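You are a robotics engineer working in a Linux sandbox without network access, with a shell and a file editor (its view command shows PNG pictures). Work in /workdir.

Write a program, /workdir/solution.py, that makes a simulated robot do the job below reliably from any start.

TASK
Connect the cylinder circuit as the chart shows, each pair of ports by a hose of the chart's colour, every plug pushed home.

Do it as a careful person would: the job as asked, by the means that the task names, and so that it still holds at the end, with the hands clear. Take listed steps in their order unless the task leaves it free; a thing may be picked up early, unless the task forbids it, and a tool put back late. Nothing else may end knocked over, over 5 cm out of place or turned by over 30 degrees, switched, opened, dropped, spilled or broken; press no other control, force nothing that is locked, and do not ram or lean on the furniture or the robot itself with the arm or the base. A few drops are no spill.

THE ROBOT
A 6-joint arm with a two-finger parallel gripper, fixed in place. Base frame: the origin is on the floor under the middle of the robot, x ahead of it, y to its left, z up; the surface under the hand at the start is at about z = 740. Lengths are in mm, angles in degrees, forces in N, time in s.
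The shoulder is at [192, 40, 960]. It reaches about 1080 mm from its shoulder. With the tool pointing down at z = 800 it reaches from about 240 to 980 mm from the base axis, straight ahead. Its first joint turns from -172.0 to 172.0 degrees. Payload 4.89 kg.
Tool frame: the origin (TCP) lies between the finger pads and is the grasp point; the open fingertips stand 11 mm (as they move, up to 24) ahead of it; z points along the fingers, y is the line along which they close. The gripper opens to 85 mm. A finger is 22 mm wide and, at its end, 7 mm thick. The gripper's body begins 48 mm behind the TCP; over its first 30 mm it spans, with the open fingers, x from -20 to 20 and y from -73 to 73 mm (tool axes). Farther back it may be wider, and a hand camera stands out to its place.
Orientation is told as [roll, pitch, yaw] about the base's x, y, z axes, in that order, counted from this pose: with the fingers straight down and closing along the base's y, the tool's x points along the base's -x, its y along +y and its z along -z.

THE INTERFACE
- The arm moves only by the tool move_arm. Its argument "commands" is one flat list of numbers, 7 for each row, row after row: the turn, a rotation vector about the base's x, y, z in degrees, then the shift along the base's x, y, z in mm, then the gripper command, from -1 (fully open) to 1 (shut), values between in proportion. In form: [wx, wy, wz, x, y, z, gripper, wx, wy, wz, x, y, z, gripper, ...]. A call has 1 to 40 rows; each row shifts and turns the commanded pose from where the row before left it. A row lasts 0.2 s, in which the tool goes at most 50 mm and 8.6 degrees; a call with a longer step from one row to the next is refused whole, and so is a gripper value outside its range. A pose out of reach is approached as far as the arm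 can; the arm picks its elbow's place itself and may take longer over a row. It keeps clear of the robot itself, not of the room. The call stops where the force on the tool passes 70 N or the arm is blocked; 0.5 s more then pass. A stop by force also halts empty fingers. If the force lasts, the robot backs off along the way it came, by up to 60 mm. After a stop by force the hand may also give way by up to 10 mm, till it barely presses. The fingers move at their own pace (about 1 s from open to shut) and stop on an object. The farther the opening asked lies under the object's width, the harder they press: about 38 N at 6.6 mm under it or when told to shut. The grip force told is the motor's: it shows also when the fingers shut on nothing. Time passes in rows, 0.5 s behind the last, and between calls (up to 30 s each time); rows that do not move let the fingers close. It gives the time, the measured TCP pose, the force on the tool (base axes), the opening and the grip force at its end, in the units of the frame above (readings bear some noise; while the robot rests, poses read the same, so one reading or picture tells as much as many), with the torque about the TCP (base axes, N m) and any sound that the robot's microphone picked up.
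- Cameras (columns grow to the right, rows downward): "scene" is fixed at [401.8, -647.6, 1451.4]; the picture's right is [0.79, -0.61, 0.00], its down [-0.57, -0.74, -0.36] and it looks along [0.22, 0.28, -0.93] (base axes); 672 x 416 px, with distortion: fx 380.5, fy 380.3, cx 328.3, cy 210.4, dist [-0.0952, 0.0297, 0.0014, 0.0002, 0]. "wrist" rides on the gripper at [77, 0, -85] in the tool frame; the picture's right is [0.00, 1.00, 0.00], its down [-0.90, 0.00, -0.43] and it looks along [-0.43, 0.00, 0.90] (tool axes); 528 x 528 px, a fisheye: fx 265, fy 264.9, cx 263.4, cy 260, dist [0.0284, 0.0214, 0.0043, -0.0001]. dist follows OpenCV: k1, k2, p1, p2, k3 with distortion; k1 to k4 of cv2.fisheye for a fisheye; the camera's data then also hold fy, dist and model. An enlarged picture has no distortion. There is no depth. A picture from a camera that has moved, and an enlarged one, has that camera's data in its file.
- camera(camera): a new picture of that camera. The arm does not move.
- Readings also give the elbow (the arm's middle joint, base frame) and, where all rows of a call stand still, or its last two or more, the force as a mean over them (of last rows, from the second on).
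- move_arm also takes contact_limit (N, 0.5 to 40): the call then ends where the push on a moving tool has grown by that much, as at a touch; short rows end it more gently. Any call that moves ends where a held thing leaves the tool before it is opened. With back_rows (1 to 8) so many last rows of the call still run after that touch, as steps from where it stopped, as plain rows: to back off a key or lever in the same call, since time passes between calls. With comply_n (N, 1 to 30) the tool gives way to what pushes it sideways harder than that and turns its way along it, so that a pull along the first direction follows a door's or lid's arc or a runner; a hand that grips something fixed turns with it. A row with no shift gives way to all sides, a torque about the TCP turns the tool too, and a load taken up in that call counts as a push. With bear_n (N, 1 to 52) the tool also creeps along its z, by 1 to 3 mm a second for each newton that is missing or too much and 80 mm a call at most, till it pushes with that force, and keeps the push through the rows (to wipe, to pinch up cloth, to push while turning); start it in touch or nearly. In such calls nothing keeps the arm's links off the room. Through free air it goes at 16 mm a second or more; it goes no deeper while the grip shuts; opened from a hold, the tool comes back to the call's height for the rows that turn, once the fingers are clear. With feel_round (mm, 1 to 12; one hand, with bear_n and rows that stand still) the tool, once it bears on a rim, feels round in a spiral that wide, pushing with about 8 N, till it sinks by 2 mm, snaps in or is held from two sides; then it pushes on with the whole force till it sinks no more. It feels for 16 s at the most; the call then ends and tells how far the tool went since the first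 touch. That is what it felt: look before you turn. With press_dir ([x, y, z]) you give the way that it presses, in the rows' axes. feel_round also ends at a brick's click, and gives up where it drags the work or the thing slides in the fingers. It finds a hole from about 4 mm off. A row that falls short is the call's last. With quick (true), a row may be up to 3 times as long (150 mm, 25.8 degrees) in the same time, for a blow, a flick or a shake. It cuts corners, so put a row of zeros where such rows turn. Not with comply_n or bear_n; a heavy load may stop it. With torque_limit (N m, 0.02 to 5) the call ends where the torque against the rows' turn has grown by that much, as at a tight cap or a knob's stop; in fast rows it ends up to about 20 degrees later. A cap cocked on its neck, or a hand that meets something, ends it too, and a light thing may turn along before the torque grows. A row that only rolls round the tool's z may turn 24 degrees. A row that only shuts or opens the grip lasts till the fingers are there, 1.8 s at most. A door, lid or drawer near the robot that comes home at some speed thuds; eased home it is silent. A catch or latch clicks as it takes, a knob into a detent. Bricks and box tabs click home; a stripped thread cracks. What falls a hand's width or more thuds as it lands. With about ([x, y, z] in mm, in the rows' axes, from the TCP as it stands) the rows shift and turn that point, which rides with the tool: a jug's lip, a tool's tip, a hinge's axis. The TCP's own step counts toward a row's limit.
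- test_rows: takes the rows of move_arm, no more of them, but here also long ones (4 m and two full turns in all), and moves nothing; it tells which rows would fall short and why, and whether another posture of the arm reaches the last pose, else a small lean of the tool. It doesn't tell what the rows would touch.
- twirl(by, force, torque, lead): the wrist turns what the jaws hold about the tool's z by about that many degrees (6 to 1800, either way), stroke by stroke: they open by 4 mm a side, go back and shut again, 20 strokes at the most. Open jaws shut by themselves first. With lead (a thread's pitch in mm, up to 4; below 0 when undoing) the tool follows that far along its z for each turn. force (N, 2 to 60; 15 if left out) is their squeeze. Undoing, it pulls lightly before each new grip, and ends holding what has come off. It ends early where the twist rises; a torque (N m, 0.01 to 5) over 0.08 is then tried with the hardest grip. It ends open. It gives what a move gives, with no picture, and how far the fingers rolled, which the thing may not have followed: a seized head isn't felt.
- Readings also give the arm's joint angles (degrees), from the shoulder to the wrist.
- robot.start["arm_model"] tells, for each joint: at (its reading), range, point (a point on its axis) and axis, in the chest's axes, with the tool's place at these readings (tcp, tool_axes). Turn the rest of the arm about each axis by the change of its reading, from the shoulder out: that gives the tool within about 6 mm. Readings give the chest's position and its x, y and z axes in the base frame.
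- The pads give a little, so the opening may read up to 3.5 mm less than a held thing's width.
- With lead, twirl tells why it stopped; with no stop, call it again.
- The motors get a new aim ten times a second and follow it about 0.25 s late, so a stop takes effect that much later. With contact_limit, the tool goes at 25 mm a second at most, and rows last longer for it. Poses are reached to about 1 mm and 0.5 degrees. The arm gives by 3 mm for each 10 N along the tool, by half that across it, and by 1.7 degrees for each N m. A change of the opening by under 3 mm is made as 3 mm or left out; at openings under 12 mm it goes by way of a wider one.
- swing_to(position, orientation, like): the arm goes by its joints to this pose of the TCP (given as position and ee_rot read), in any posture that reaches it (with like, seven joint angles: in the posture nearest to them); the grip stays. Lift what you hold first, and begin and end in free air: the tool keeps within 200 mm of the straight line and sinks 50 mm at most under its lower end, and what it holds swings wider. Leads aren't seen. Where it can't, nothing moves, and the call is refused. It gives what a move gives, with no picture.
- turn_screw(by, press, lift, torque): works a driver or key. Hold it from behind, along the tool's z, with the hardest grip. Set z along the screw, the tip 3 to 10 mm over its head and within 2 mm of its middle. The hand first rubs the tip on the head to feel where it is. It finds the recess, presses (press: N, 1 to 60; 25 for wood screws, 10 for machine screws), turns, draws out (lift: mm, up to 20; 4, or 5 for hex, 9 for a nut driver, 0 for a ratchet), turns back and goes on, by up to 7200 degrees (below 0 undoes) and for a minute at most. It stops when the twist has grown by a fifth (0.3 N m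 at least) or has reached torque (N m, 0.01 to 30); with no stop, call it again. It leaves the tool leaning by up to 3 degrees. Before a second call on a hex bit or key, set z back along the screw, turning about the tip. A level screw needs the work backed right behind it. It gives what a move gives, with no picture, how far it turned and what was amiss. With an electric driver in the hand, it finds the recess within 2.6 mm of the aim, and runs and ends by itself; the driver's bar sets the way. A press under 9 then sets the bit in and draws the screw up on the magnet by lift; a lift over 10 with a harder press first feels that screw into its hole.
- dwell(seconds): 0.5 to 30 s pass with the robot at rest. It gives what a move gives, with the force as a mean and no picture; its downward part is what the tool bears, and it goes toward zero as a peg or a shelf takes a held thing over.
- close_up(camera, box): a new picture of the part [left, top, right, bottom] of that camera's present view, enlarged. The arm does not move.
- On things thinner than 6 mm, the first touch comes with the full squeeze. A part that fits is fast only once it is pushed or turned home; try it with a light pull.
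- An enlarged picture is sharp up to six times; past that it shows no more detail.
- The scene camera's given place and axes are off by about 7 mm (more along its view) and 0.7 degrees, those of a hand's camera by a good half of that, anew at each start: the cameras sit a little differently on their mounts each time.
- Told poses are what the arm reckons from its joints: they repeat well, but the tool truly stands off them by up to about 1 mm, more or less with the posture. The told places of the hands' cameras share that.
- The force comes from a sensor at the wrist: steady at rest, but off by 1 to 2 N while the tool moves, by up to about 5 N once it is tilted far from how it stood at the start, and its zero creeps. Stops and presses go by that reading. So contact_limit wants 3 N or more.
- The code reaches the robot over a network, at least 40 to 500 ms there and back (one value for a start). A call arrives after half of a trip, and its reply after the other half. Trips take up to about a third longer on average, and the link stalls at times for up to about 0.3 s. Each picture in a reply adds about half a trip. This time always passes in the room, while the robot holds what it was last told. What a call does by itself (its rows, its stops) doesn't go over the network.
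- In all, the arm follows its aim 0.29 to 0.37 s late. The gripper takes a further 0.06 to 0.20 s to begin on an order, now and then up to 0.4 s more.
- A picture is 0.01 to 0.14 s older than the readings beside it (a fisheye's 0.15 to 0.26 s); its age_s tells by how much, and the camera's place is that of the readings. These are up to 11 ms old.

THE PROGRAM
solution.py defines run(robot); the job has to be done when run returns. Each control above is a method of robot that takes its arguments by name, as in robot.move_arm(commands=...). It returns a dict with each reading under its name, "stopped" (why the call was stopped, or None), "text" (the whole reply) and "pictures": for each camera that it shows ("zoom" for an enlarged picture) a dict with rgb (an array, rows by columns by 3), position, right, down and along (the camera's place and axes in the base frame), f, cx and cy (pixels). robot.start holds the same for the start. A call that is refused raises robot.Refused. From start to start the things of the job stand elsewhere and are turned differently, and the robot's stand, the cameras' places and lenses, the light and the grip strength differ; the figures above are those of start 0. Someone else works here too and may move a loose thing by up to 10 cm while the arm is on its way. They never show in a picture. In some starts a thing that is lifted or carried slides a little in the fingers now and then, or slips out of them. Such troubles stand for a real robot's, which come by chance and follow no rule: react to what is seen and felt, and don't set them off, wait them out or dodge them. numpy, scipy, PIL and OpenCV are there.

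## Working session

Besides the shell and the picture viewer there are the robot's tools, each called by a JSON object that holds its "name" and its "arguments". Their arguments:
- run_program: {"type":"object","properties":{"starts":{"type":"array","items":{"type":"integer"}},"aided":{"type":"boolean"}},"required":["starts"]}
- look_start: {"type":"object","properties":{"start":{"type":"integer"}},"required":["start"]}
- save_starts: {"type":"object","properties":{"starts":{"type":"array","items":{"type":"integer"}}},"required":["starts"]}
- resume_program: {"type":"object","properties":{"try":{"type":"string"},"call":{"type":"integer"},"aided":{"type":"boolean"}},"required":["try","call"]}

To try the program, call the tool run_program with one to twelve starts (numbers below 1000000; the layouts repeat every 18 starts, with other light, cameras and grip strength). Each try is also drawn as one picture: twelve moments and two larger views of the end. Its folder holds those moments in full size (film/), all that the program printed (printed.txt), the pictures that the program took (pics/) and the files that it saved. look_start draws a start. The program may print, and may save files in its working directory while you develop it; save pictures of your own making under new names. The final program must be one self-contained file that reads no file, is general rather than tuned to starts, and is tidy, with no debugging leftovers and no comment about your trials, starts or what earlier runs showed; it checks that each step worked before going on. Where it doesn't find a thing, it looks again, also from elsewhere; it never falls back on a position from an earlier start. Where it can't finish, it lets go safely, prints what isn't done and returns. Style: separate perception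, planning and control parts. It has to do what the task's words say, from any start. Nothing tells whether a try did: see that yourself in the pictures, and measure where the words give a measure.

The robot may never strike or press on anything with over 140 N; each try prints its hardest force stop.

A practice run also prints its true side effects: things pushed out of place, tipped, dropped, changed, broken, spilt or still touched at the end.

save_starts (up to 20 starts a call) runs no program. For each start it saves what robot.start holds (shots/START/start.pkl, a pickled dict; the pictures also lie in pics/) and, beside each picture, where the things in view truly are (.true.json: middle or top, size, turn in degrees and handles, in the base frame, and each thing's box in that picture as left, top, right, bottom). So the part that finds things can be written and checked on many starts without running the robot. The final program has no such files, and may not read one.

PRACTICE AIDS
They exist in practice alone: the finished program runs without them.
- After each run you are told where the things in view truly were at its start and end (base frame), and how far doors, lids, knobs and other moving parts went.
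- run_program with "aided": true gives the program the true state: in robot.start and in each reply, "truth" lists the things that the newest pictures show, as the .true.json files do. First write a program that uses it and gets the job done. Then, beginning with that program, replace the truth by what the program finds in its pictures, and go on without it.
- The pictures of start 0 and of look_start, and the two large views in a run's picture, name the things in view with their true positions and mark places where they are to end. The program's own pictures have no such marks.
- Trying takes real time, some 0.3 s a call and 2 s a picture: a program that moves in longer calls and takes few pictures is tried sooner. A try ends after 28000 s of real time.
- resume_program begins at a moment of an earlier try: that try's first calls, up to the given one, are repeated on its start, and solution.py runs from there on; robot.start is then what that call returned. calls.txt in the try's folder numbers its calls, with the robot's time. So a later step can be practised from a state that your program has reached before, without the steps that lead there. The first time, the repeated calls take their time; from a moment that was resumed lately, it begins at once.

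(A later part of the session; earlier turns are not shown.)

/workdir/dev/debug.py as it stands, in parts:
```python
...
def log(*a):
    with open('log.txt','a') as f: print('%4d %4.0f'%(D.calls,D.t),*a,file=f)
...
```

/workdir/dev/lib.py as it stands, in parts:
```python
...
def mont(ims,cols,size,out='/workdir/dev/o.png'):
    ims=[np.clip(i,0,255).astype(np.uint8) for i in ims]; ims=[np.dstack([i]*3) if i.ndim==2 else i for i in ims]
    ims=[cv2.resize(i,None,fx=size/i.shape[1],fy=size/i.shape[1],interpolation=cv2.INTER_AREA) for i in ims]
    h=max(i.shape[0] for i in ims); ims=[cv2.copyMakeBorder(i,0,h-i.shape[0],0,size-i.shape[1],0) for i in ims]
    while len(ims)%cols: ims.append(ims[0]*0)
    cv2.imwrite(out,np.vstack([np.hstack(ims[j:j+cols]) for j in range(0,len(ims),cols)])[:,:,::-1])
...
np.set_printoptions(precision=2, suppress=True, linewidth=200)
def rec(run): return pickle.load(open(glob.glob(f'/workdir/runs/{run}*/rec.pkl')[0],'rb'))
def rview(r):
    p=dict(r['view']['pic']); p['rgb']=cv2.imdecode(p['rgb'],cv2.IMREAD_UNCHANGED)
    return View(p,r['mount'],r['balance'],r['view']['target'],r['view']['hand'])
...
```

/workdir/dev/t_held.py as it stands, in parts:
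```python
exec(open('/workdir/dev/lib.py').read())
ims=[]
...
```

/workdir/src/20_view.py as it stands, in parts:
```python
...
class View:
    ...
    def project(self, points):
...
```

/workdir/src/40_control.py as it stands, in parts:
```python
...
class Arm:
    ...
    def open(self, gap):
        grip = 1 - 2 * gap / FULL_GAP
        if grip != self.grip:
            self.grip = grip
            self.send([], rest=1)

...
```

{"name": "run_program", "arguments": {"starts": [0,1,2,12], "aided": true}}

```text
start 0: the program ran to its end; ended at 921 s after 425 calls; force stops 0; side effects: none; picture: runs/009_start0/film.png
truly, at the start (base frame, mm): blue hose middle [753.0, 5.0, 743.0]; blue hose plug middle [657.0, -19.0, 747.0], turned -60.0 degrees; blue hose plug middle [676.0, -58.0, 747.0], turned 116.0 degrees; yellow hose middle [761.0, -62.0, 743.0]; yellow hose plug middle [677.0, -115.0, 747.0], turned -44.0 degrees; yellow hose plug middle [708.0, -146.0, 747.0], turned 134.0 degrees; blue hose middle [879.0, -106.0, 743.0]; blue hose plug middle [786.0, -140.0, 747.0], turned -53.0 degrees; blue hose plug middle [810.0, -177.0, 747.0], turned 122.0 degrees; black hose middle [946.0, -250.0, 743.0]; black hose plug middle [847.0, -264.0, 747.0], turned -67.0 degrees; black hose plug middle [863.0, -305.0, 747.0], turned 110.0 degrees; blue hose middle [210.0, -504.0, 743.0]; blue hose plug middle [265.0, -422.0, 747.0], turned 127.0 degrees; blue hose plug middle [295.0, -454.0, 747.0], turned 133.0 degrees; yellow hose middle [274.0, -587.0, 746.0]
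truly, at the end (base frame, mm): blue hose middle [562.0, -221.0, 883.0]; blue hose plug middle [612.0, -205.0, 799.0], turned -139.0 degrees; blue hose plug middle [507.0, -230.0, 799.0], turned -105.0 degrees; yellow hose middle [597.0, -297.0, 819.0]; yellow hose plug middle [646.0, -239.0, 799.0], turned -121.0 degrees; yellow hose plug middle [599.0, -290.0, 799.0], turned -60.0 degrees; blue hose middle [477.0, -323.0, 816.0]; blue hose plug middle [539.0, -327.0, 799.0], turned -150.0 degrees; blue hose plug middle [475.0, -262.0, 799.0], turned 152.0 degrees; black hose middle [646.0, -327.0, 869.0]; black hose plug middle [708.0, -343.0, 799.0], turned -116.0 degrees; black hose plug middle [593.0, -344.0, 799.0], turned -165.0 degrees; blue hose middle [437.0, -349.0, 881.0]; blue hose plug middle [417.0, -400.0, 799.0], turned -132.0 degrees; blue hose plug middle [442.0, -295.0, 799.0], turned 171.0 degrees; yellow hose middle [474.0, -363.0, 830.0]

start 1: the program ran to its end; ended at 1499 s after 720 calls; force stops 1, the hardest at 86 N; side effects: none; picture: runs/009_start1/film.png
truly, at the start (base frame, mm): blue hose middle [736.0, -98.0, 743.0]; blue hose plug middle [660.0, -163.0, 747.0], turned -33.0 degrees; blue hose plug middle [695.0, -189.0, 747.0], turned 142.0 degrees; yellow hose middle [725.0, -212.0, 745.0]; yellow hose plug middle [629.0, -239.0, 747.0], turned -59.0 degrees; yellow hose plug middle [652.0, -276.0, 747.0], turned 121.0 degrees; blue hose middle [772.0, -230.0, 743.0]; blue hose plug middle [738.0, -324.0, 747.0], turned -2.0 degrees; blue hose plug middle [781.0, -329.0, 747.0], turned 172.0 degrees; black hose middle [873.0, -361.0, 743.0]; black hose plug middle [785.0, -408.0, 747.0],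 turned -47.0 degrees; black hose plug middle [814.0, -441.0, 747.0], turned 130.0 degrees; blue hose middle [215.0, -675.0, 743.0]; blue hose plug middle [277.0, -598.0, 747.0], turned 122.0 degrees; blue hose plug middle [305.0, -633.0, 747.0], turned 128.0 degrees; yellow hose middle [296.0, -727.0, 743.0]
truly, at the end (base frame, mm): blue hose middle [564.0, -407.0, 819.0]; blue hose plug middle [612.0, -346.0, 799.0], turned -139.0 degrees; blue hose plug middle [507.0, -371.0, 799.0], turned -88.0 degrees; yellow hose middle [625.0, -432.0, 877.0]; yellow hose plug middle [646.0, -380.0, 799.0], turned -97.0 degrees; yellow hose plug middle [599.0, -432.0, 799.0], turned -107.0 degrees; blue hose middle [476.0, -467.0, 843.0]; blue hose plug middle [540.0, -469.0, 799.0], turned -151.0 degrees; blue hose plug middle [475.0, -404.0, 799.0], turned 152.0 degrees; black hose middle [650.0, -513.0, 861.0]; black hose plug middle [708.0, -484.0, 799.0], turned -151.0 degrees; black hose plug middle [594.0, -485.0, 799.0], turned 14.0 degrees; blue hose middle [402.0, -486.0, 877.0]; blue hose plug middle [417.0, -541.0, 799.0], turned -133.0 degrees; blue hose plug middle [442.0, -436.0, 799.0], turned -90.0 degrees; yellow hose middle [468.0, -576.0, 887.0]

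start 2: the program ran to its end; ended at 1752 s after 889 calls; force stops 0; side effects: none; picture: runs/009_start2/film.png
truly, at the start (base frame, mm): blue hose middle [647.0, -33.0, 743.0]; blue hose plug middle [559.0, -79.0, 747.0], turned -46.0 degrees; blue hose plug middle [587.0, -112.0, 747.0], turned 130.0 degrees; yellow hose middle [729.0, -93.0, 745.0]; yellow hose plug middle [639.0, -136.0, 747.0], turned 130.0 degrees; yellow hose plug middle [669.0, -173.0, 747.0], turned 138.0 degrees; blue hose middle [679.0, -165.0, 743.0]; blue hose plug middle [582.0, -182.0, 747.0], turned 113.0 degrees; blue hose plug middle [598.0, -223.0, 747.0], turned 112.0 degrees; black hose middle [751.0, -237.0, 743.0]; black hose plug middle [662.0, -280.0, 747.0], turned -50.0 degrees; black hose plug middle [689.0, -315.0, 747.0], turned 127.0 degrees; blue hose middle [164.0, -603.0, 743.0]; blue hose plug middle [194.0, -508.0, 747.0], turned 143.0 degrees; blue hose plug middle [232.0, -531.0, 747.0], turned 149.0 degrees; yellow hose middle [236.0, -691.0, 743.0]
truly, at the end (base frame, mm): blue hose middle [503.0, -242.0, 843.0]; blue hose plug middle [436.0, -301.0, 799.0], turned 156.0 degrees; blue hose plug middle [541.0, -276.0, 799.0], turned -160.0 degrees; yellow hose middle [584.0, -372.0, 842.0]; yellow hose plug middle [576.0, -310.0, 799.0], turned -71.0 degrees; yellow hose plug middle [528.0, -362.0, 799.0], turned -4.0 degrees; blue hose middle [472.0, -367.0, 834.0]; blue hose plug middle [469.0, -398.0, 799.0], turned -130.0 degrees; blue hose plug middle [404.0, -334.0, 799.0], turned -29.0 degrees; black hose middle [545.0, -397.0, 837.0]; black hose plug middle [637.0, -414.0, 799.0], turned 90.0 degrees; black hose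 plug middle [523.0, -415.0, 799.0], turned 84.0 degrees; blue hose middle [364.0, -419.0, 881.0]; blue hose plug middle [346.0, -471.0, 799.0], turned -133.0 degrees; blue hose plug middle [371.0, -366.0, 799.0], turned -145.0 degrees; yellow hose middle [406.0, -514.0, 883.0]

start 12: the program ran to its end; ended at 1269 s after 569 calls; force stops 0; side effects: none; picture: runs/009_start12/film.png
truly, at the start (base frame, mm): blue hose middle [803.0, -68.0, 743.0]; blue hose plug middle [732.0, -137.0, 747.0], turned -29.0 degrees; blue hose plug middle [768.0, -161.0, 747.0], turned 146.0 degrees; yellow hose middle [896.0, -112.0, 743.0]; yellow hose plug middle [830.0, -187.0, 747.0], turned -27.0 degrees; yellow hose plug middle [869.0, -208.0, 747.0], turned 151.0 degrees; blue hose middle [994.0, -162.0, 743.0]; blue hose plug middle [914.0, -221.0, 747.0], turned -37.0 degrees; blue hose plug middle [948.0, -250.0, 747.0], turned 139.0 degrees; black hose middle [1002.0, -259.0, 743.0]; black hose plug middle [940.0, -337.0, 747.0], turned -24.0 degrees; black hose plug middle [980.0, -356.0, 747.0], turned 153.0 degrees; blue hose middle [370.0, -608.0, 743.0]; blue hose plug middle [371.0, -509.0, 747.0], turned 161.0 degrees; blue hose plug middle [414.0, -518.0, 747.0], turned 166.0 degrees; yellow hose middle [472.0, -663.0, 743.0]
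truly, at the end (base frame, mm): blue hose middle [634.0, -386.0, 874.0]; blue hose plug middle [681.0, -398.0, 799.0], turned -109.0 degrees; blue hose plug middle [616.0, -333.0, 799.0], turned 105.0 degrees; yellow hose middle [719.0, -327.0, 851.0]; yellow hose plug middle [788.0, -309.0, 799.0], turned -109.0 degrees; yellow hose plug middle [740.0, -361.0, 799.0], turned -96.0 degrees; blue hose middle [709.0, -284.0, 890.0]; blue hose plug middle [754.0, -276.0, 799.0], turned -156.0 degrees; blue hose plug middle [649.0, -300.0, 798.0], turned 174.0 degrees; black hose middle [787.0, -419.0, 809.0]; black hose plug middle [849.0, -413.0, 799.0], turned -146.0 degrees; black hose plug middle [735.0, -415.0, 799.0], turned -89.0 degrees; blue hose middle [576.0, -419.0, 880.0]; blue hose plug middle [559.0, -471.0, 799.0], turned -130.0 degrees; blue hose plug middle [584.0, -366.0, 799.0], turned 173.0 degrees; yellow hose middle [624.0, -450.0, 870.0]
```

```bash
cd /workdir && for d in runs/009_*; do echo $d; grep -E "board|SETBACK|PUT|STOP|END|review|pop|Error" $d/log.txt | cut -c1-220; done
```

```text
runs/009_start0
  14   21 board Board(origin=array([ 539.6, -327.5,  788.5]), yaw=np.float64(-134.97900242341058)) [ 3.8 -1.1  1.1  0.  -0.   0.6] [-196.    0.]
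 425  921 review: open [] LOST []
 425  921 END cpu 46 missing []
runs/009_start1
  14   20 board Board(origin=array([ 539.7, -468.5,  787.4]), yaw=np.float64(-134.8440685340548)) [-0.2 -0.3  7.9  0.2  0.4 -0.1] [-196.    0.]
 205  412   PUT DOWN at [232.6 141.6 -31. ]
 227  460   PUT DOWN at [240.7 119.5 -40.1]
 257  520    HEARD pop, pop
 257  520    STOP move_arm stopped in row 8: the force on the tool passed its limit at 86 N (the readings are from after the stop); the commanded pose is now the measured one
 288  584 review: open ['B', 'P1', 'P3', 'green 1', 'red 1', 'red 2', 'valve 12', 'valve 14', 'valve 2'] LOST ['valve 2', 'B']
 303  614 SETBACK something is in the fingers' way
 517 1052 review: open ['B', 'valve 2'] LOST []
 523 1062 SETBACK no black hose is found
 558 1144 SETBACK the plug cannot be gripped
 565 1159 SETBACK no black hose is found
 631 1304 SETBACK the plug is not where it was
 639 1320 SETBACK the other end of the black hose is not found
 647 1335 SETBACK the other end of the black hose is not found
 654 1354 SETBACK the other end of the black hose is not found
 661 1369 review: open ['valve 2'] LOST []
 667 1380 SETBACK the other end of the black hose is not found
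 674 1398 SETBACK the other end of the black hose is not found
 681 1412 SETBACK the other end of the black hose is not found
 688 1428 SETBACK the other end of the black hose is not found
 695 1444 SETBACK the other end of the black hose is not found
 706 1470 SETBACK the plug is not where it was
 713 1485 SETBACK the other end of the black hose is not found
 720 1499 review: open ['valve 2'] LOST []
 720 1499 END cpu 94 missing [('B', 'valve 2', 'black')]
runs/009_start12
  14   25 board Board(origin=array([ 681. , -397.9,  788.4]), yaw=np.float64(-134.98521509263836)) [ 2.   2.5 -1.3 -0.3  0.2  0.2] [-192.    0.]
 108  235   PUT DOWN at [-240.4  120.1  -39.3]
 161  359   PUT DOWN at [-239.   140.   -39.5]
 241  538   PUT DOWN at [300.4 140.  -39.7]
 351  787   PUT DOWN at [240.  -20.1 -40. ]
 382  851    HEARD pop, thud
 415  916 review: open ['P1', 'P2', 'P3', 'green 1', 'red 1'] LOST ['P2']
 535 1187 review: open ['P2'] LOST []
 569 1269 review: open [] LOST []
 569 1269 END cpu 58 missing []
runs/009_start2
  14   19 board Board(origin=array([ 468.8, -398.3,  788.2]), yaw=np.float64(-135.02837629977427)) [-2.8 -3.2 -6.2 -0.5  0.2 -0.5] [-192.    0.]
  64  115 SETBACK the other end of the blue hose is not found
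  72  127 SETBACK the other end of the blue hose is not found
  79  140 SETBACK the other end of the blue hose is not found
  86  150 SETBACK the other end of the blue hose is not found
  93  161 SETBACK the other end of the blue hose is not found
 100  172 SETBACK the other end of the blue hose is not found
 107  185 SETBACK the other end of the blue hose is not found
 245  405   PUT DOWN at [-239.3  140.3  -37.6]
 312  547    HEARD pop
 314  551   PUT DOWN at [-260.2  119.3  -39.6]
 322  565 review: open ['A', 'B', 'P1', 'P2', 'P3', 'green 1', 'green 2', 'red 1', 'red 2', 'valve 12', 'valve 14', 'valve 2', 'valve 4'] LOST ['A']
 365  671 SETBACK something is in the fingers' way
 382  707 SETBACK something is in the fingers' way
 399  742 SETBACK something is in the fingers' way
 416  776 SETBACK something is in the fingers' way
 433  812 SETBACK something is in the fingers' way
 450  848 SETBACK something is in the fingers' way
 486  913 SETBACK the other end of the black hose is not found
 520  984 SETBACK no yellow hose is found
 560 1068 SETBACK something is in the fingers' way
 790 1541 review: open ['P2', 'valve 4'] LOST []
 796 1549 SETBACK the other end of the blue hose is not found
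 804 1563 SETBACK the other end of the blue hose is not found
 841 1647 SETBACK the other end of the black hose is not found
 848 1664 SETBACK the other end of the black hose is not found
 855 1678 SETBACK the other end of the black hose is not found
 889 1752 review: open [] LOST []
 889 1752 END cpu 92 missing []
```

```bash
cd /workdir
cp -r src /tmp/src_009; grep -vE "^ +[0-9]+ +[0-9]+       \[|fit [0-9]|HEARD snap|held " runs/009_start0/log.txt | cut -c1-170 | head -60; grep -hE "^ +[0-9]+ +[0-9]+       \[" runs/009_start0/log.txt | head -24
```

```text
  14   21 board Board(origin=array([ 539.6, -327.5,  788.5]), yaw=np.float64(-134.97900242341058)) [ 3.8 -1.1  1.1  0.  -0.   0.6] [-196.    0.]
  18   28 chart 7 [  8.1 251.3 -48.2]
  24   39 survey [-300.   40.  -45.] blu[-302.8 -134.   -40.9] h-18 e1 s0.81 L0.91|blu[-288.9  -92.5  -40.7] h-18 e3 s0.79 L0.91|blu[-308.7   42.4  -40.6] h-12 e2 s0.74 L
  30   54 survey [300.  40. -45.] blu[ 263.3 -127.   -41.3] h177 e3 s0.79 L0.82|blu[264.4 -83.1 -41.2] h178 e2 s0.78 L0.82|yel[276.2   1.2 -40.6] h172 e-1 s0.73 L0.94|yel
  30   54 ===== ('valve 1', 'P2', 'blue')
  36   69 survey [-399.6   84.2  -45.2] blu[-308.8   42.5  -40.7] h-13 e1 s0.79 L0.90|blu[-299.8   85.2  -40.4] h-11 e-3 s0.78 L0.90
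  43   92   take lean 45 back 0 gap 27 cost 0.7 rpy [ 0.  45.3 32.7] q [-11.3  74.5  26.9  65.5 119.5 -34.2]
  48  100   hold lean 45.2 dtip [-0.2 -0.1 -0.2] s0.50
  50  107   hold lean 45.8 dtip [0.  0.4 0. ] s0.56
  51  107   push valve 1 h -15 ring-model [-0.3 -0. ] TRUE-est [-0.8 -0.1  0.1] yaw -150.0 tilt 0
  63  130 survey [-176.2   49.2  -21.5] blu[-204.1   94.8  -37.4] h138 e-23 s0.73 L0.88>valve 1|blu[-288.9  -92.   -40. ] h-12 e9 s0.52
  70  150   take lean 50 back 0 gap 27 cost 2.1 rpy [  14.1   19.8 -166.4] q [-31.6  43.1 100.7 167.7  86.4 138. ]
  75  158   hold lean 49.6 dtip [ 0.   0.1 -0.3] s0.46
  77  165   hold lean 50.2 dtip [0.  0.2 0.3] s0.58
  78  165   push P2 h -105 ring-model [-0.2  0.1] TRUE-est [-0.3 -0.   0.2] yaw 152.0 tilt 1
  84  178 ===== ('A', 'valve 4', 'black')
  90  190 survey [-345.3  233.9  -46. ] bla[-264.7  173.8  -41.5] h-23 e-3 s0.62 L0.92|bla[-246.8  214.   -42.4] h-22 e-3 s0.58 L0.92
  97  214   take lean 50 back 0 gap 27 cost 7.5 rpy [-10.4  35.2  29.8] q [-17.9  76.9  22.5  82.2 122.8 -46. ]
 102  222   hold lean 54.9 dtip [0.8 3.  1.5] s0.50
 104  228   hold lean 55.2 dtip [-0.   0.3 -0.1] s0.58
 105  228   push A h 14 ring-model [-0.3  0. ] TRUE-est [-0.6  0.6 -0.4] yaw -117.0 tilt 3
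 119  256 survey [-195.   180.7  -22.7] bla[-215.5  193.2  -39.3] h88 e-22 s0.63 L0.89>A
 126  276   take lean 50 back 0 gap 27 cost 1.4 rpy [  0.1  34.3 132.1] q [ -27.8   53.7   84.8  171.1  101.2 -163.2]
 131  284   hold lean 39.5 dtip [-1.5 -5.5  0.4] s0.40
 134  296   hold lean 39.0 dtip [-0.1  0.4 -0.3] s0.34
 135  296   push valve 4 h -65 ring-model [-0.  -0.1] TRUE-est [-0.1  0.6 -0.4] yaw -165.0 tilt 1
 142  310 ===== ('B', 'valve 2', 'black')
 148  324 survey [342.1  70.  -45.6] bla[269.8 132.4 -41.5] h152 e2 s0.65 L0.92|bla[245.3  96.4 -41.4] h150 e-9 s0.63 L0.92
 155  343   take lean 40 back 0 gap 27 cost 0.2 rpy [  -0.    48.1 -174.1] q [-85.3  44.5 104.1 147.2  41.9  88.3]
 160  350   hold lean 42.0 dtip [-0.8  1.4 -0.4] s0.53
 162  356   hold lean 42.7 dtip [0.  0.2 0.1] s0.51
 163  356   push B h 174 ring-model [-0.1 -0.1] 
 176  383 survey [189.2 126.  -23.4] bla[253.3 159.9 -39.4] h42 e-22 s0.61 L0.85>B
 184  408   take lean 35 back 0 gap 27 cost 0.3 rpy [ 0.1 39.3 86.8] q [ -59.6   49.5   99.3  183.1  110.6 -152.8]
 189  415   hold lean 34.9 dtip [-1.1  0.  -0.2] s0.44
 191  421   hold lean 35.1 dtip [-0.   0.3 -0. ] s0.52
 192  421   push valve 2 h -25 ring-model [-0.4 -0.2] 
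 198  434 ===== ('green 2', 'valve 14', 'yellow')
 204  445 survey [-344.8  -30.8  -45.9] yel[-249.9   -9.1  -40.8] h0 e2 s0.81 L0.94|yel[-249.9  -53.   -40.6] h0 e2 s0.79 L0.94
 211  466   take lean 40 back 0 gap 27 cost 0.2 rpy [ 0.1 50.6 44.7] q [ -8.1  55.1  70.   88.7 127.9 -39.9]
 216  474   hold lean 39.5 dtip [-0.3 -0.9  0.2] s0.56
 218  480   hold lean 39.9 dtip [-0.   0.2  0.1] s0.61
 219  480   push green 2 h 14 ring-model [-0.2  0.1] TRUE-est [-0.3  0.4  0.3] yaw -121.0 tilt 1
 231  505 survey [-211.1    1.   -22.9] yel[-206.9   22.5  -34.4] h-123 e-32 s0.73 L0.96>green 2
 238  523   take lean 50 back 0 gap 27 cost 2.8 rpy [-22.4   9.4 -94.2] q [-28.1  51.3  67.2  94.4  90.9  64.4]
 243  530   hold lean 48.4 dtip [-1.3 -0.4  0. ] s0.59
 245  539   hold lean 48.8 dtip [ 0.1  0.  -0.1] s0.58
 246  539   push valve 14 h -75 ring-model [0.5 0. ] TRUE-est [-0.2 -0.1  0.1] yaw -59.0 tilt 0
 253  554 ===== ('red 2', 'valve 12', 'yellow')
 259  565 survey [373.6  -3.5 -42.4] yel[276.3   1.1 -39.6] h172 e0 s0.81 L0.95|yel[286.3 -35.8 -39.4] h-153 e0 s0.81 L0.95
 266  585   take lean 40 back 0 gap 27 cost 2.7 rpy [  -0.1   54.7 -109.7] q [-86.2  52.8  73.7  74.2  71.1  14.1]
 271  592   hold lean 38.9 dtip [-0.3 -0.5 -0.5] s0.60
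 273  599   hold lean 39.8 dtip [ 0.1  0.  -0. ] s0.61
 274  599   push red 2 h 164 ring-model [-0.4  0.1] 
 287  622 survey [225.5   5.  -21.7] yel[207.1  22.4 -24.9] h50 e-78 s0.60 L0.94>red 2
 294  641   take lean 35 back 0 gap 27 cost 0.3 rpy [  0.1 -23.5  95.7] q [ -70.    41.4   85.6  104.1   84.4 -166.9]
 299  649   hold lean 36.1 dtip [-0.8  0.3 -0.1] s0.58
 302  659   hold lean 36.5 dtip [0.1 0.1 0.1] s0.53
 303  659   push valve 12 h -85 ring-model [-0.4  0. ] 
 310  674 ===== ('green 1', 'P1', 'blue')
  52  110       [-0.1 -0.8  6.8] [-3.   0.4  0.6] 14.0 
  53  113       [ 0.3  0.2 -4.7] [-1.6 -2.4  8.1] 14.0 
  54  115       [  0.2  -0.1 -13.4] [-2.5 -0.7 12.3] 14.0 
  55  116       [  0.3  -0.1 -13.3] [-2.4 -2.4  6.5] 14.0 
  79  168       [ 0.1 -0.4  7.6] [-0.1 -0.5 -2.6] 13.5 
  80  171       [-0.1  0.2 -4.6] [-0.   0.7  4.2] 13.5 
  81  173       [ -0.3  -0.1 -13.7] [ 1.5 -1.2  9.2] 13.5 
  82  174       [ -0.2  -0.  -13.7] [-0.3 -0.2  2.4] 13.5 
 106  231       [0.3 0.1 6.8] [-3.6 -0.4  2.7] 14.0 
 107  234       [ 0.5  0.2 -6.6] [-4.5 -0.2  7.4] 14.0 
 108  236       [ 0.3  0.2 -8.8] [-2.8  3.2 20.4] 14.0 
 109  237       [ 0.3  0.4 -9.3] [-3.2  4.5 23. ] 14.0 
 110  238       [  0.2   0.5 -13.3] [-2.4  4.8 17.9] 14.0 
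 111  239       [  0.3   0.6 -13.3] [-1.8  2.8 10.5] 14.0 
 136  299       [-0.4  0.5  7.1] [-0.6  0.4 -0.8] 13.5 
 137  302       [ 0.1 -0.2 -4.3] [-1.3  3.5  5.5] 13.5 
 138  304       [ 0.1 -0.2 -9.1] [-0.7  4.4 15.8] 13.5 
 139  305       [ -0.1  -0.  -13.4] [-1.4  4.6 12.8] 13.5 
 140  306       [ -0.   -0.  -13.4] [-2.3  3.9  3.7] 13.5 
 164  359       [-0.1  0.2  7.2] [-0.4 -1.8 -1.5] 14.0 
 165  362       [ 0.2  0.1 -4.4] [-0.5 -1.4  5.1] 14.0 
 166  365       [ 0.2  0.2 -9.5] [-1.3 -5.6 16.5] 14.0 
 167  366       [  0.2  -0.  -13.2] [-1.3 -4.7 12.3] 14.0 
 168  367       [  0.2  -0.  -13.3] [-0.7 -2.8  5.7] 14.0 
```

View /workdir/runs/009_start0/film.png

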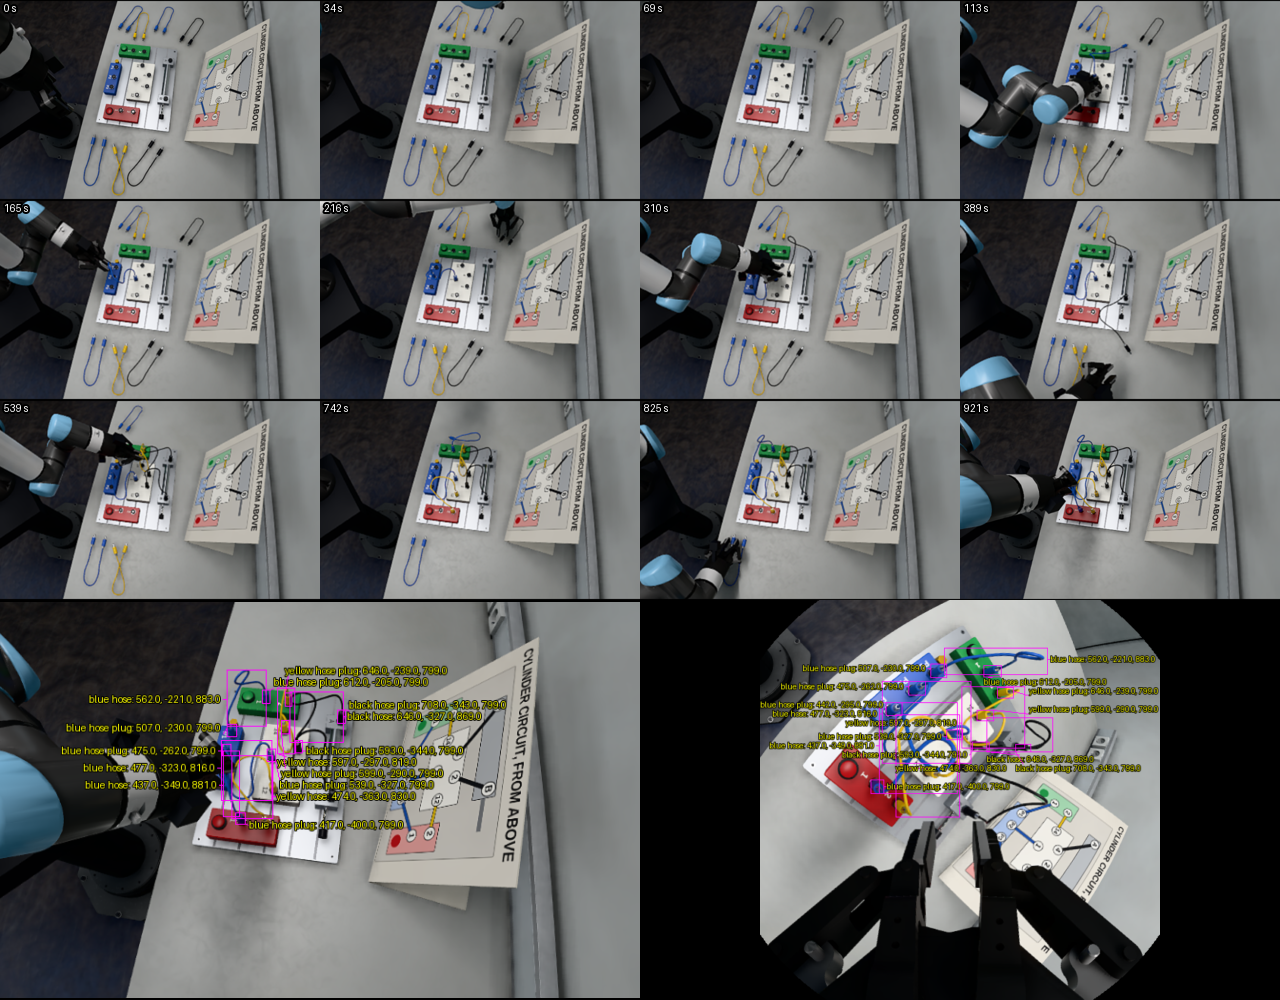

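```bash
cd /workdir && cat > dev/lg <<'EOF'
#!/bin/bash
# lg run from to [width]
awk -v a=$2 -v b=$3 '$1>=a && $1<=b' /workdir/runs/$1*/log.txt | grep -vE "HEARD snap$" | sed -E 's/ +/ /g' | cut -c1-${4:-190}
EOF
chmod +x dev/lg; dev/lg 009_start1/ 183 304 2>/dev/null || true; sed -i 's#runs/$1\*/log.txt#runs/$1/log.txt#' dev/lg; dev/lg 009_start1 183 304; sed -n 250,258p runs/009_start1/calls.txt
```

```text
 189 364 survey [172.1 136.7 -22.3] bla[199.8 163.3 -39.9] h77 e-20 s0.59 L0.72>B
 193 377 fit 2 bla[200. 163.1 -39.1] h72 e-22 s0.53 L0.72>B 
 196 385 fit 3 bla[199.8 162.8 -39. ] h70 e-23 s0.54 L0.72>B 
 196 385 take lean 45 back 0 gap 27 cost 1.1 rpy [ 7. 21.8 123.5] q [-65.8 55.7 72.9 151.1 93.5 171.3]
 200 392 held 14.1 [-0.5 0. 0. ]
 201 392 hold lean 50.5 dtip [-1.3 4. -0.2] s0.49
 205 412 PUT DOWN at [232.6 141.6 -31. ]
 213 426 survey [158.5 136.4 -17.1] bla[216.2 112.8 -41. ] h-50 e3 s0.61 L0.60>B
 217 439 fit 2 bla[215.9 113.9 -42.8] h-63 e2 s0.58 L0.60>B 
 220 445 fit 3 bla[217.4 115.2 -43.1] h-53 e0 s0.51 L0.60>B 
 220 445 take lean 50 back 1 gap 27 cost 0.8 rpy [ 0. 37. 161.6] q [-79.5 52.6 86.1 158.8 58.2 124.7]
 224 452 held 14.1 [-0.5 0. 0.8]
 227 460 PUT DOWN at [240.7 119.5 -40.1]
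 235 477 survey [163. 124.2 -22.1] bla[238.8 119.9 -42.5] h-1 e0 s0.65 L0.77>B
 239 488 fit 2 bla[238.8 119. -41.8] h10 e-2 s0.58 L0.77>B 
 242 494 fit 3 bla[239.3 118.8 -41.7] h6 e1 s0.55 L0.77>B 
 242 494 take lean 45 back 0 gap 27 cost 1.6 rpy [ 0.1 42.9 55.6] q [ -59.4 60. 73. 154.4 128.1 -122.5]
 246 500 held 14.1 [-0.5 0. -0. ]
 247 500 hold lean 47.6 dtip [-0.5 1.7 0.6] s0.46
 249 506 hold lean 47.8 dtip [-0. 0.3 -0.2] s0.45
 250 506 push valve 2 h -25 ring-model [-1.1 0.5] 
 251 509 [-0. 0.2 6.3] [ 3.1 0.2 -3.2] 14.1 
 252 512 [ 0.8 -0. -4. ] [5.2 1.3 3.1] 14.1 
 253 514 [ 0. -0.1 -12.9] [5.6 3.3 8.3] 14.1 
 254 515 [ 0.1 -0.1 -12.9] [ 4. -0.1 3.9] 14.1 
 256 518 ===== ('green 2', 'valve 14', 'yellow')
 257 520 HEARD pop, pop
 257 520 STOP move_arm stopped in row 8: the force on the tool passed its limit at 86 N (the readings are from after the stop); the commanded pose is now the measured one
 261 527 survey [-313.5 -48.7 -44.1] yel[-219.3 -60.7 -39.2] h-14 e7 s0.80 L0.93|yel[-228.2 -99. -38.8] h-18 e-7 s0.79 L0.93
 265 539 fit 2 yel[-228.5 -100. -41.3] h-16 e-1 s0.78 L0.93 TRUE-est [-0.3 -0. 0.9] yaw -62.0 tilt 90
 268 546 fit 3 yel[-228.4 -100.3 -41.1] h-16 e0 s0.80 L0.93 TRUE-est [-0.4 0.3 0.7] yaw -62.0 tilt 90
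 268 546 take lean 40 back 0 gap 27 cost 0.2 rpy [ 0. 48.9 28.4] q [-21.2 53.9 71.5 88.7 125. -37.7]
 272 553 held 14.1 [-0.4 0. 0.5]
 273 553 hold lean 41.2 dtip [0. 0.7 0. ] s0.52
 275 560 hold lean 41.4 dtip [-0. 0.3 0.2] s0.60
 276 560 push green 2 h 34 ring-model [-0.3 -0. ] TRUE-est [-0.5 0.2 0.3] yaw -98.0 tilt 1
 277 563 [ 0.1 -0.2 7.1] [-0.6 1.7 0.1] 14.1 
 278 565 [ 0.3 -0.2 -4. ] [0.2 3.6 6.5] 14.1 
 279 568 [ 0.4 0.1 -13. ] [-0.6 4. 11.7] 14.1 
 280 569 [ 0.5 0.2 -13. ] [-0.3 3.4 5.5] 14.1 
 288 584 review: open ['B', 'P1', 'P3', 'green 1', 'red 1', 'red 2', 'valve 12', 'valve 14', 'valve 2'] LOST ['valve 2', 'B']
 294 594 survey [-193.8 -24.7 -23.1] yel[-214.3 -43.8 -33.6] h-85 e-32 s0.71 L0.94>green 2
 298 604 fit 2 yel[-214.1 -43.5 -33.9] h-84 e-29 s0.67 L0.94>green 2 TRUE-est [-0.4 0.8 0.7] yaw -121.0 tilt 61
 301 611 fit 3 yel[-214.4 -43.4 -33.8] h-85 e-29 s0.73 L0.94>green 2 TRUE-est [0. 0.7 0.6] yaw -121.0 tilt 61
 301 611 take lean 40 back 0 gap 27 cost 8.7 rpy [-22.6 16.7 -58.8] q [-31.8 51.6 68.1 94.7 102.8 26.5]
 303 614 SETBACK something is in the fingers' way
250 506.8 s close_up
251 509.0 s move_arm
252 511.5 s move_arm
253 513.8 s move_arm
254 514.7 s move_arm
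255 516.2 s move_arm
256 518.2 s move_arm
257 520.5 s move_arm
258 523.2 s move_arm
```

```bash
cd /workdir && cat > dev/pics.py <<'EOF'
# pics.py run size cols call call ... : recorded views (gamma lifted), surveys drawn in
exec(open('/workdir/dev/lib.py').read())
Rr=rec(sys.argv[1]); size,cols=int(sys.argv[2]),int(sys.argv[3]); ims=[]
for a in sys.argv[4:]:
    lo,hi=(int(x) for x in (a.split('-')*2)[:2]) if '-' in a else (int(a),int(a))
    for i,r in enumerate(Rr):
        if r['tag']=='view' and lo<=r['call']<=hi:
            v=rview(r); im=(255*(np.clip(v.rgb,0,255)/255)**.75).astype(np.uint8)
            nx=[x for x in Rr[i+1:i+4] if x['tag']=='survey']
            if nx and r['radius']>100 and not os.environ.get('RAW'):
                for col,c,ax,sc,port,hose,par in nx[0]['plugs']:
                    for q in v.project(hose[::2]) if len(hose) else []: cv2.circle(im,tuple(np.clip(q,-999,999).astype(int)),1,(255,0,255) if par is not None else (255,128,0),-1)
                    if not port:
                        a_,b_=np.clip(v.project(c+np.outer([-13,26],ax)),-999,999).astype(int); cv2.arrowedLine(im,tuple(a_),tuple(b_),(0,255,0),1,tipLength=.2)
            cv2.putText(im,str(r['call']),(5,22),0,.8,(255,0,0),2); ims.append(im)
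mont(ims,cols,size)
EOF
python3 dev/pics.py 009_start1/ 400 4 189 193 196 220 249-250 259-261 301 2>&1 | tail -1; sed -i "s#glob.glob(f'/workdir/runs/{run}\*/rec.pkl')\[0\]#f'/workdir/runs/{run}/rec.pkl'#" dev/lib.py; python3 dev/pics.py 009_start1 400 4 189 193 196 220 235 249 259-261 286 294 301; ls runs/009_start1/film
```

```text
IndexError: list index out of range
00_0s.png
01_48s.png
02_87s.png
03_146s.png
04_239s.png
05_340s.png
06_539s.png
07_701s.png
08_874s.png
09_1078s.png
10_1264s.png
11_1499s.png
```

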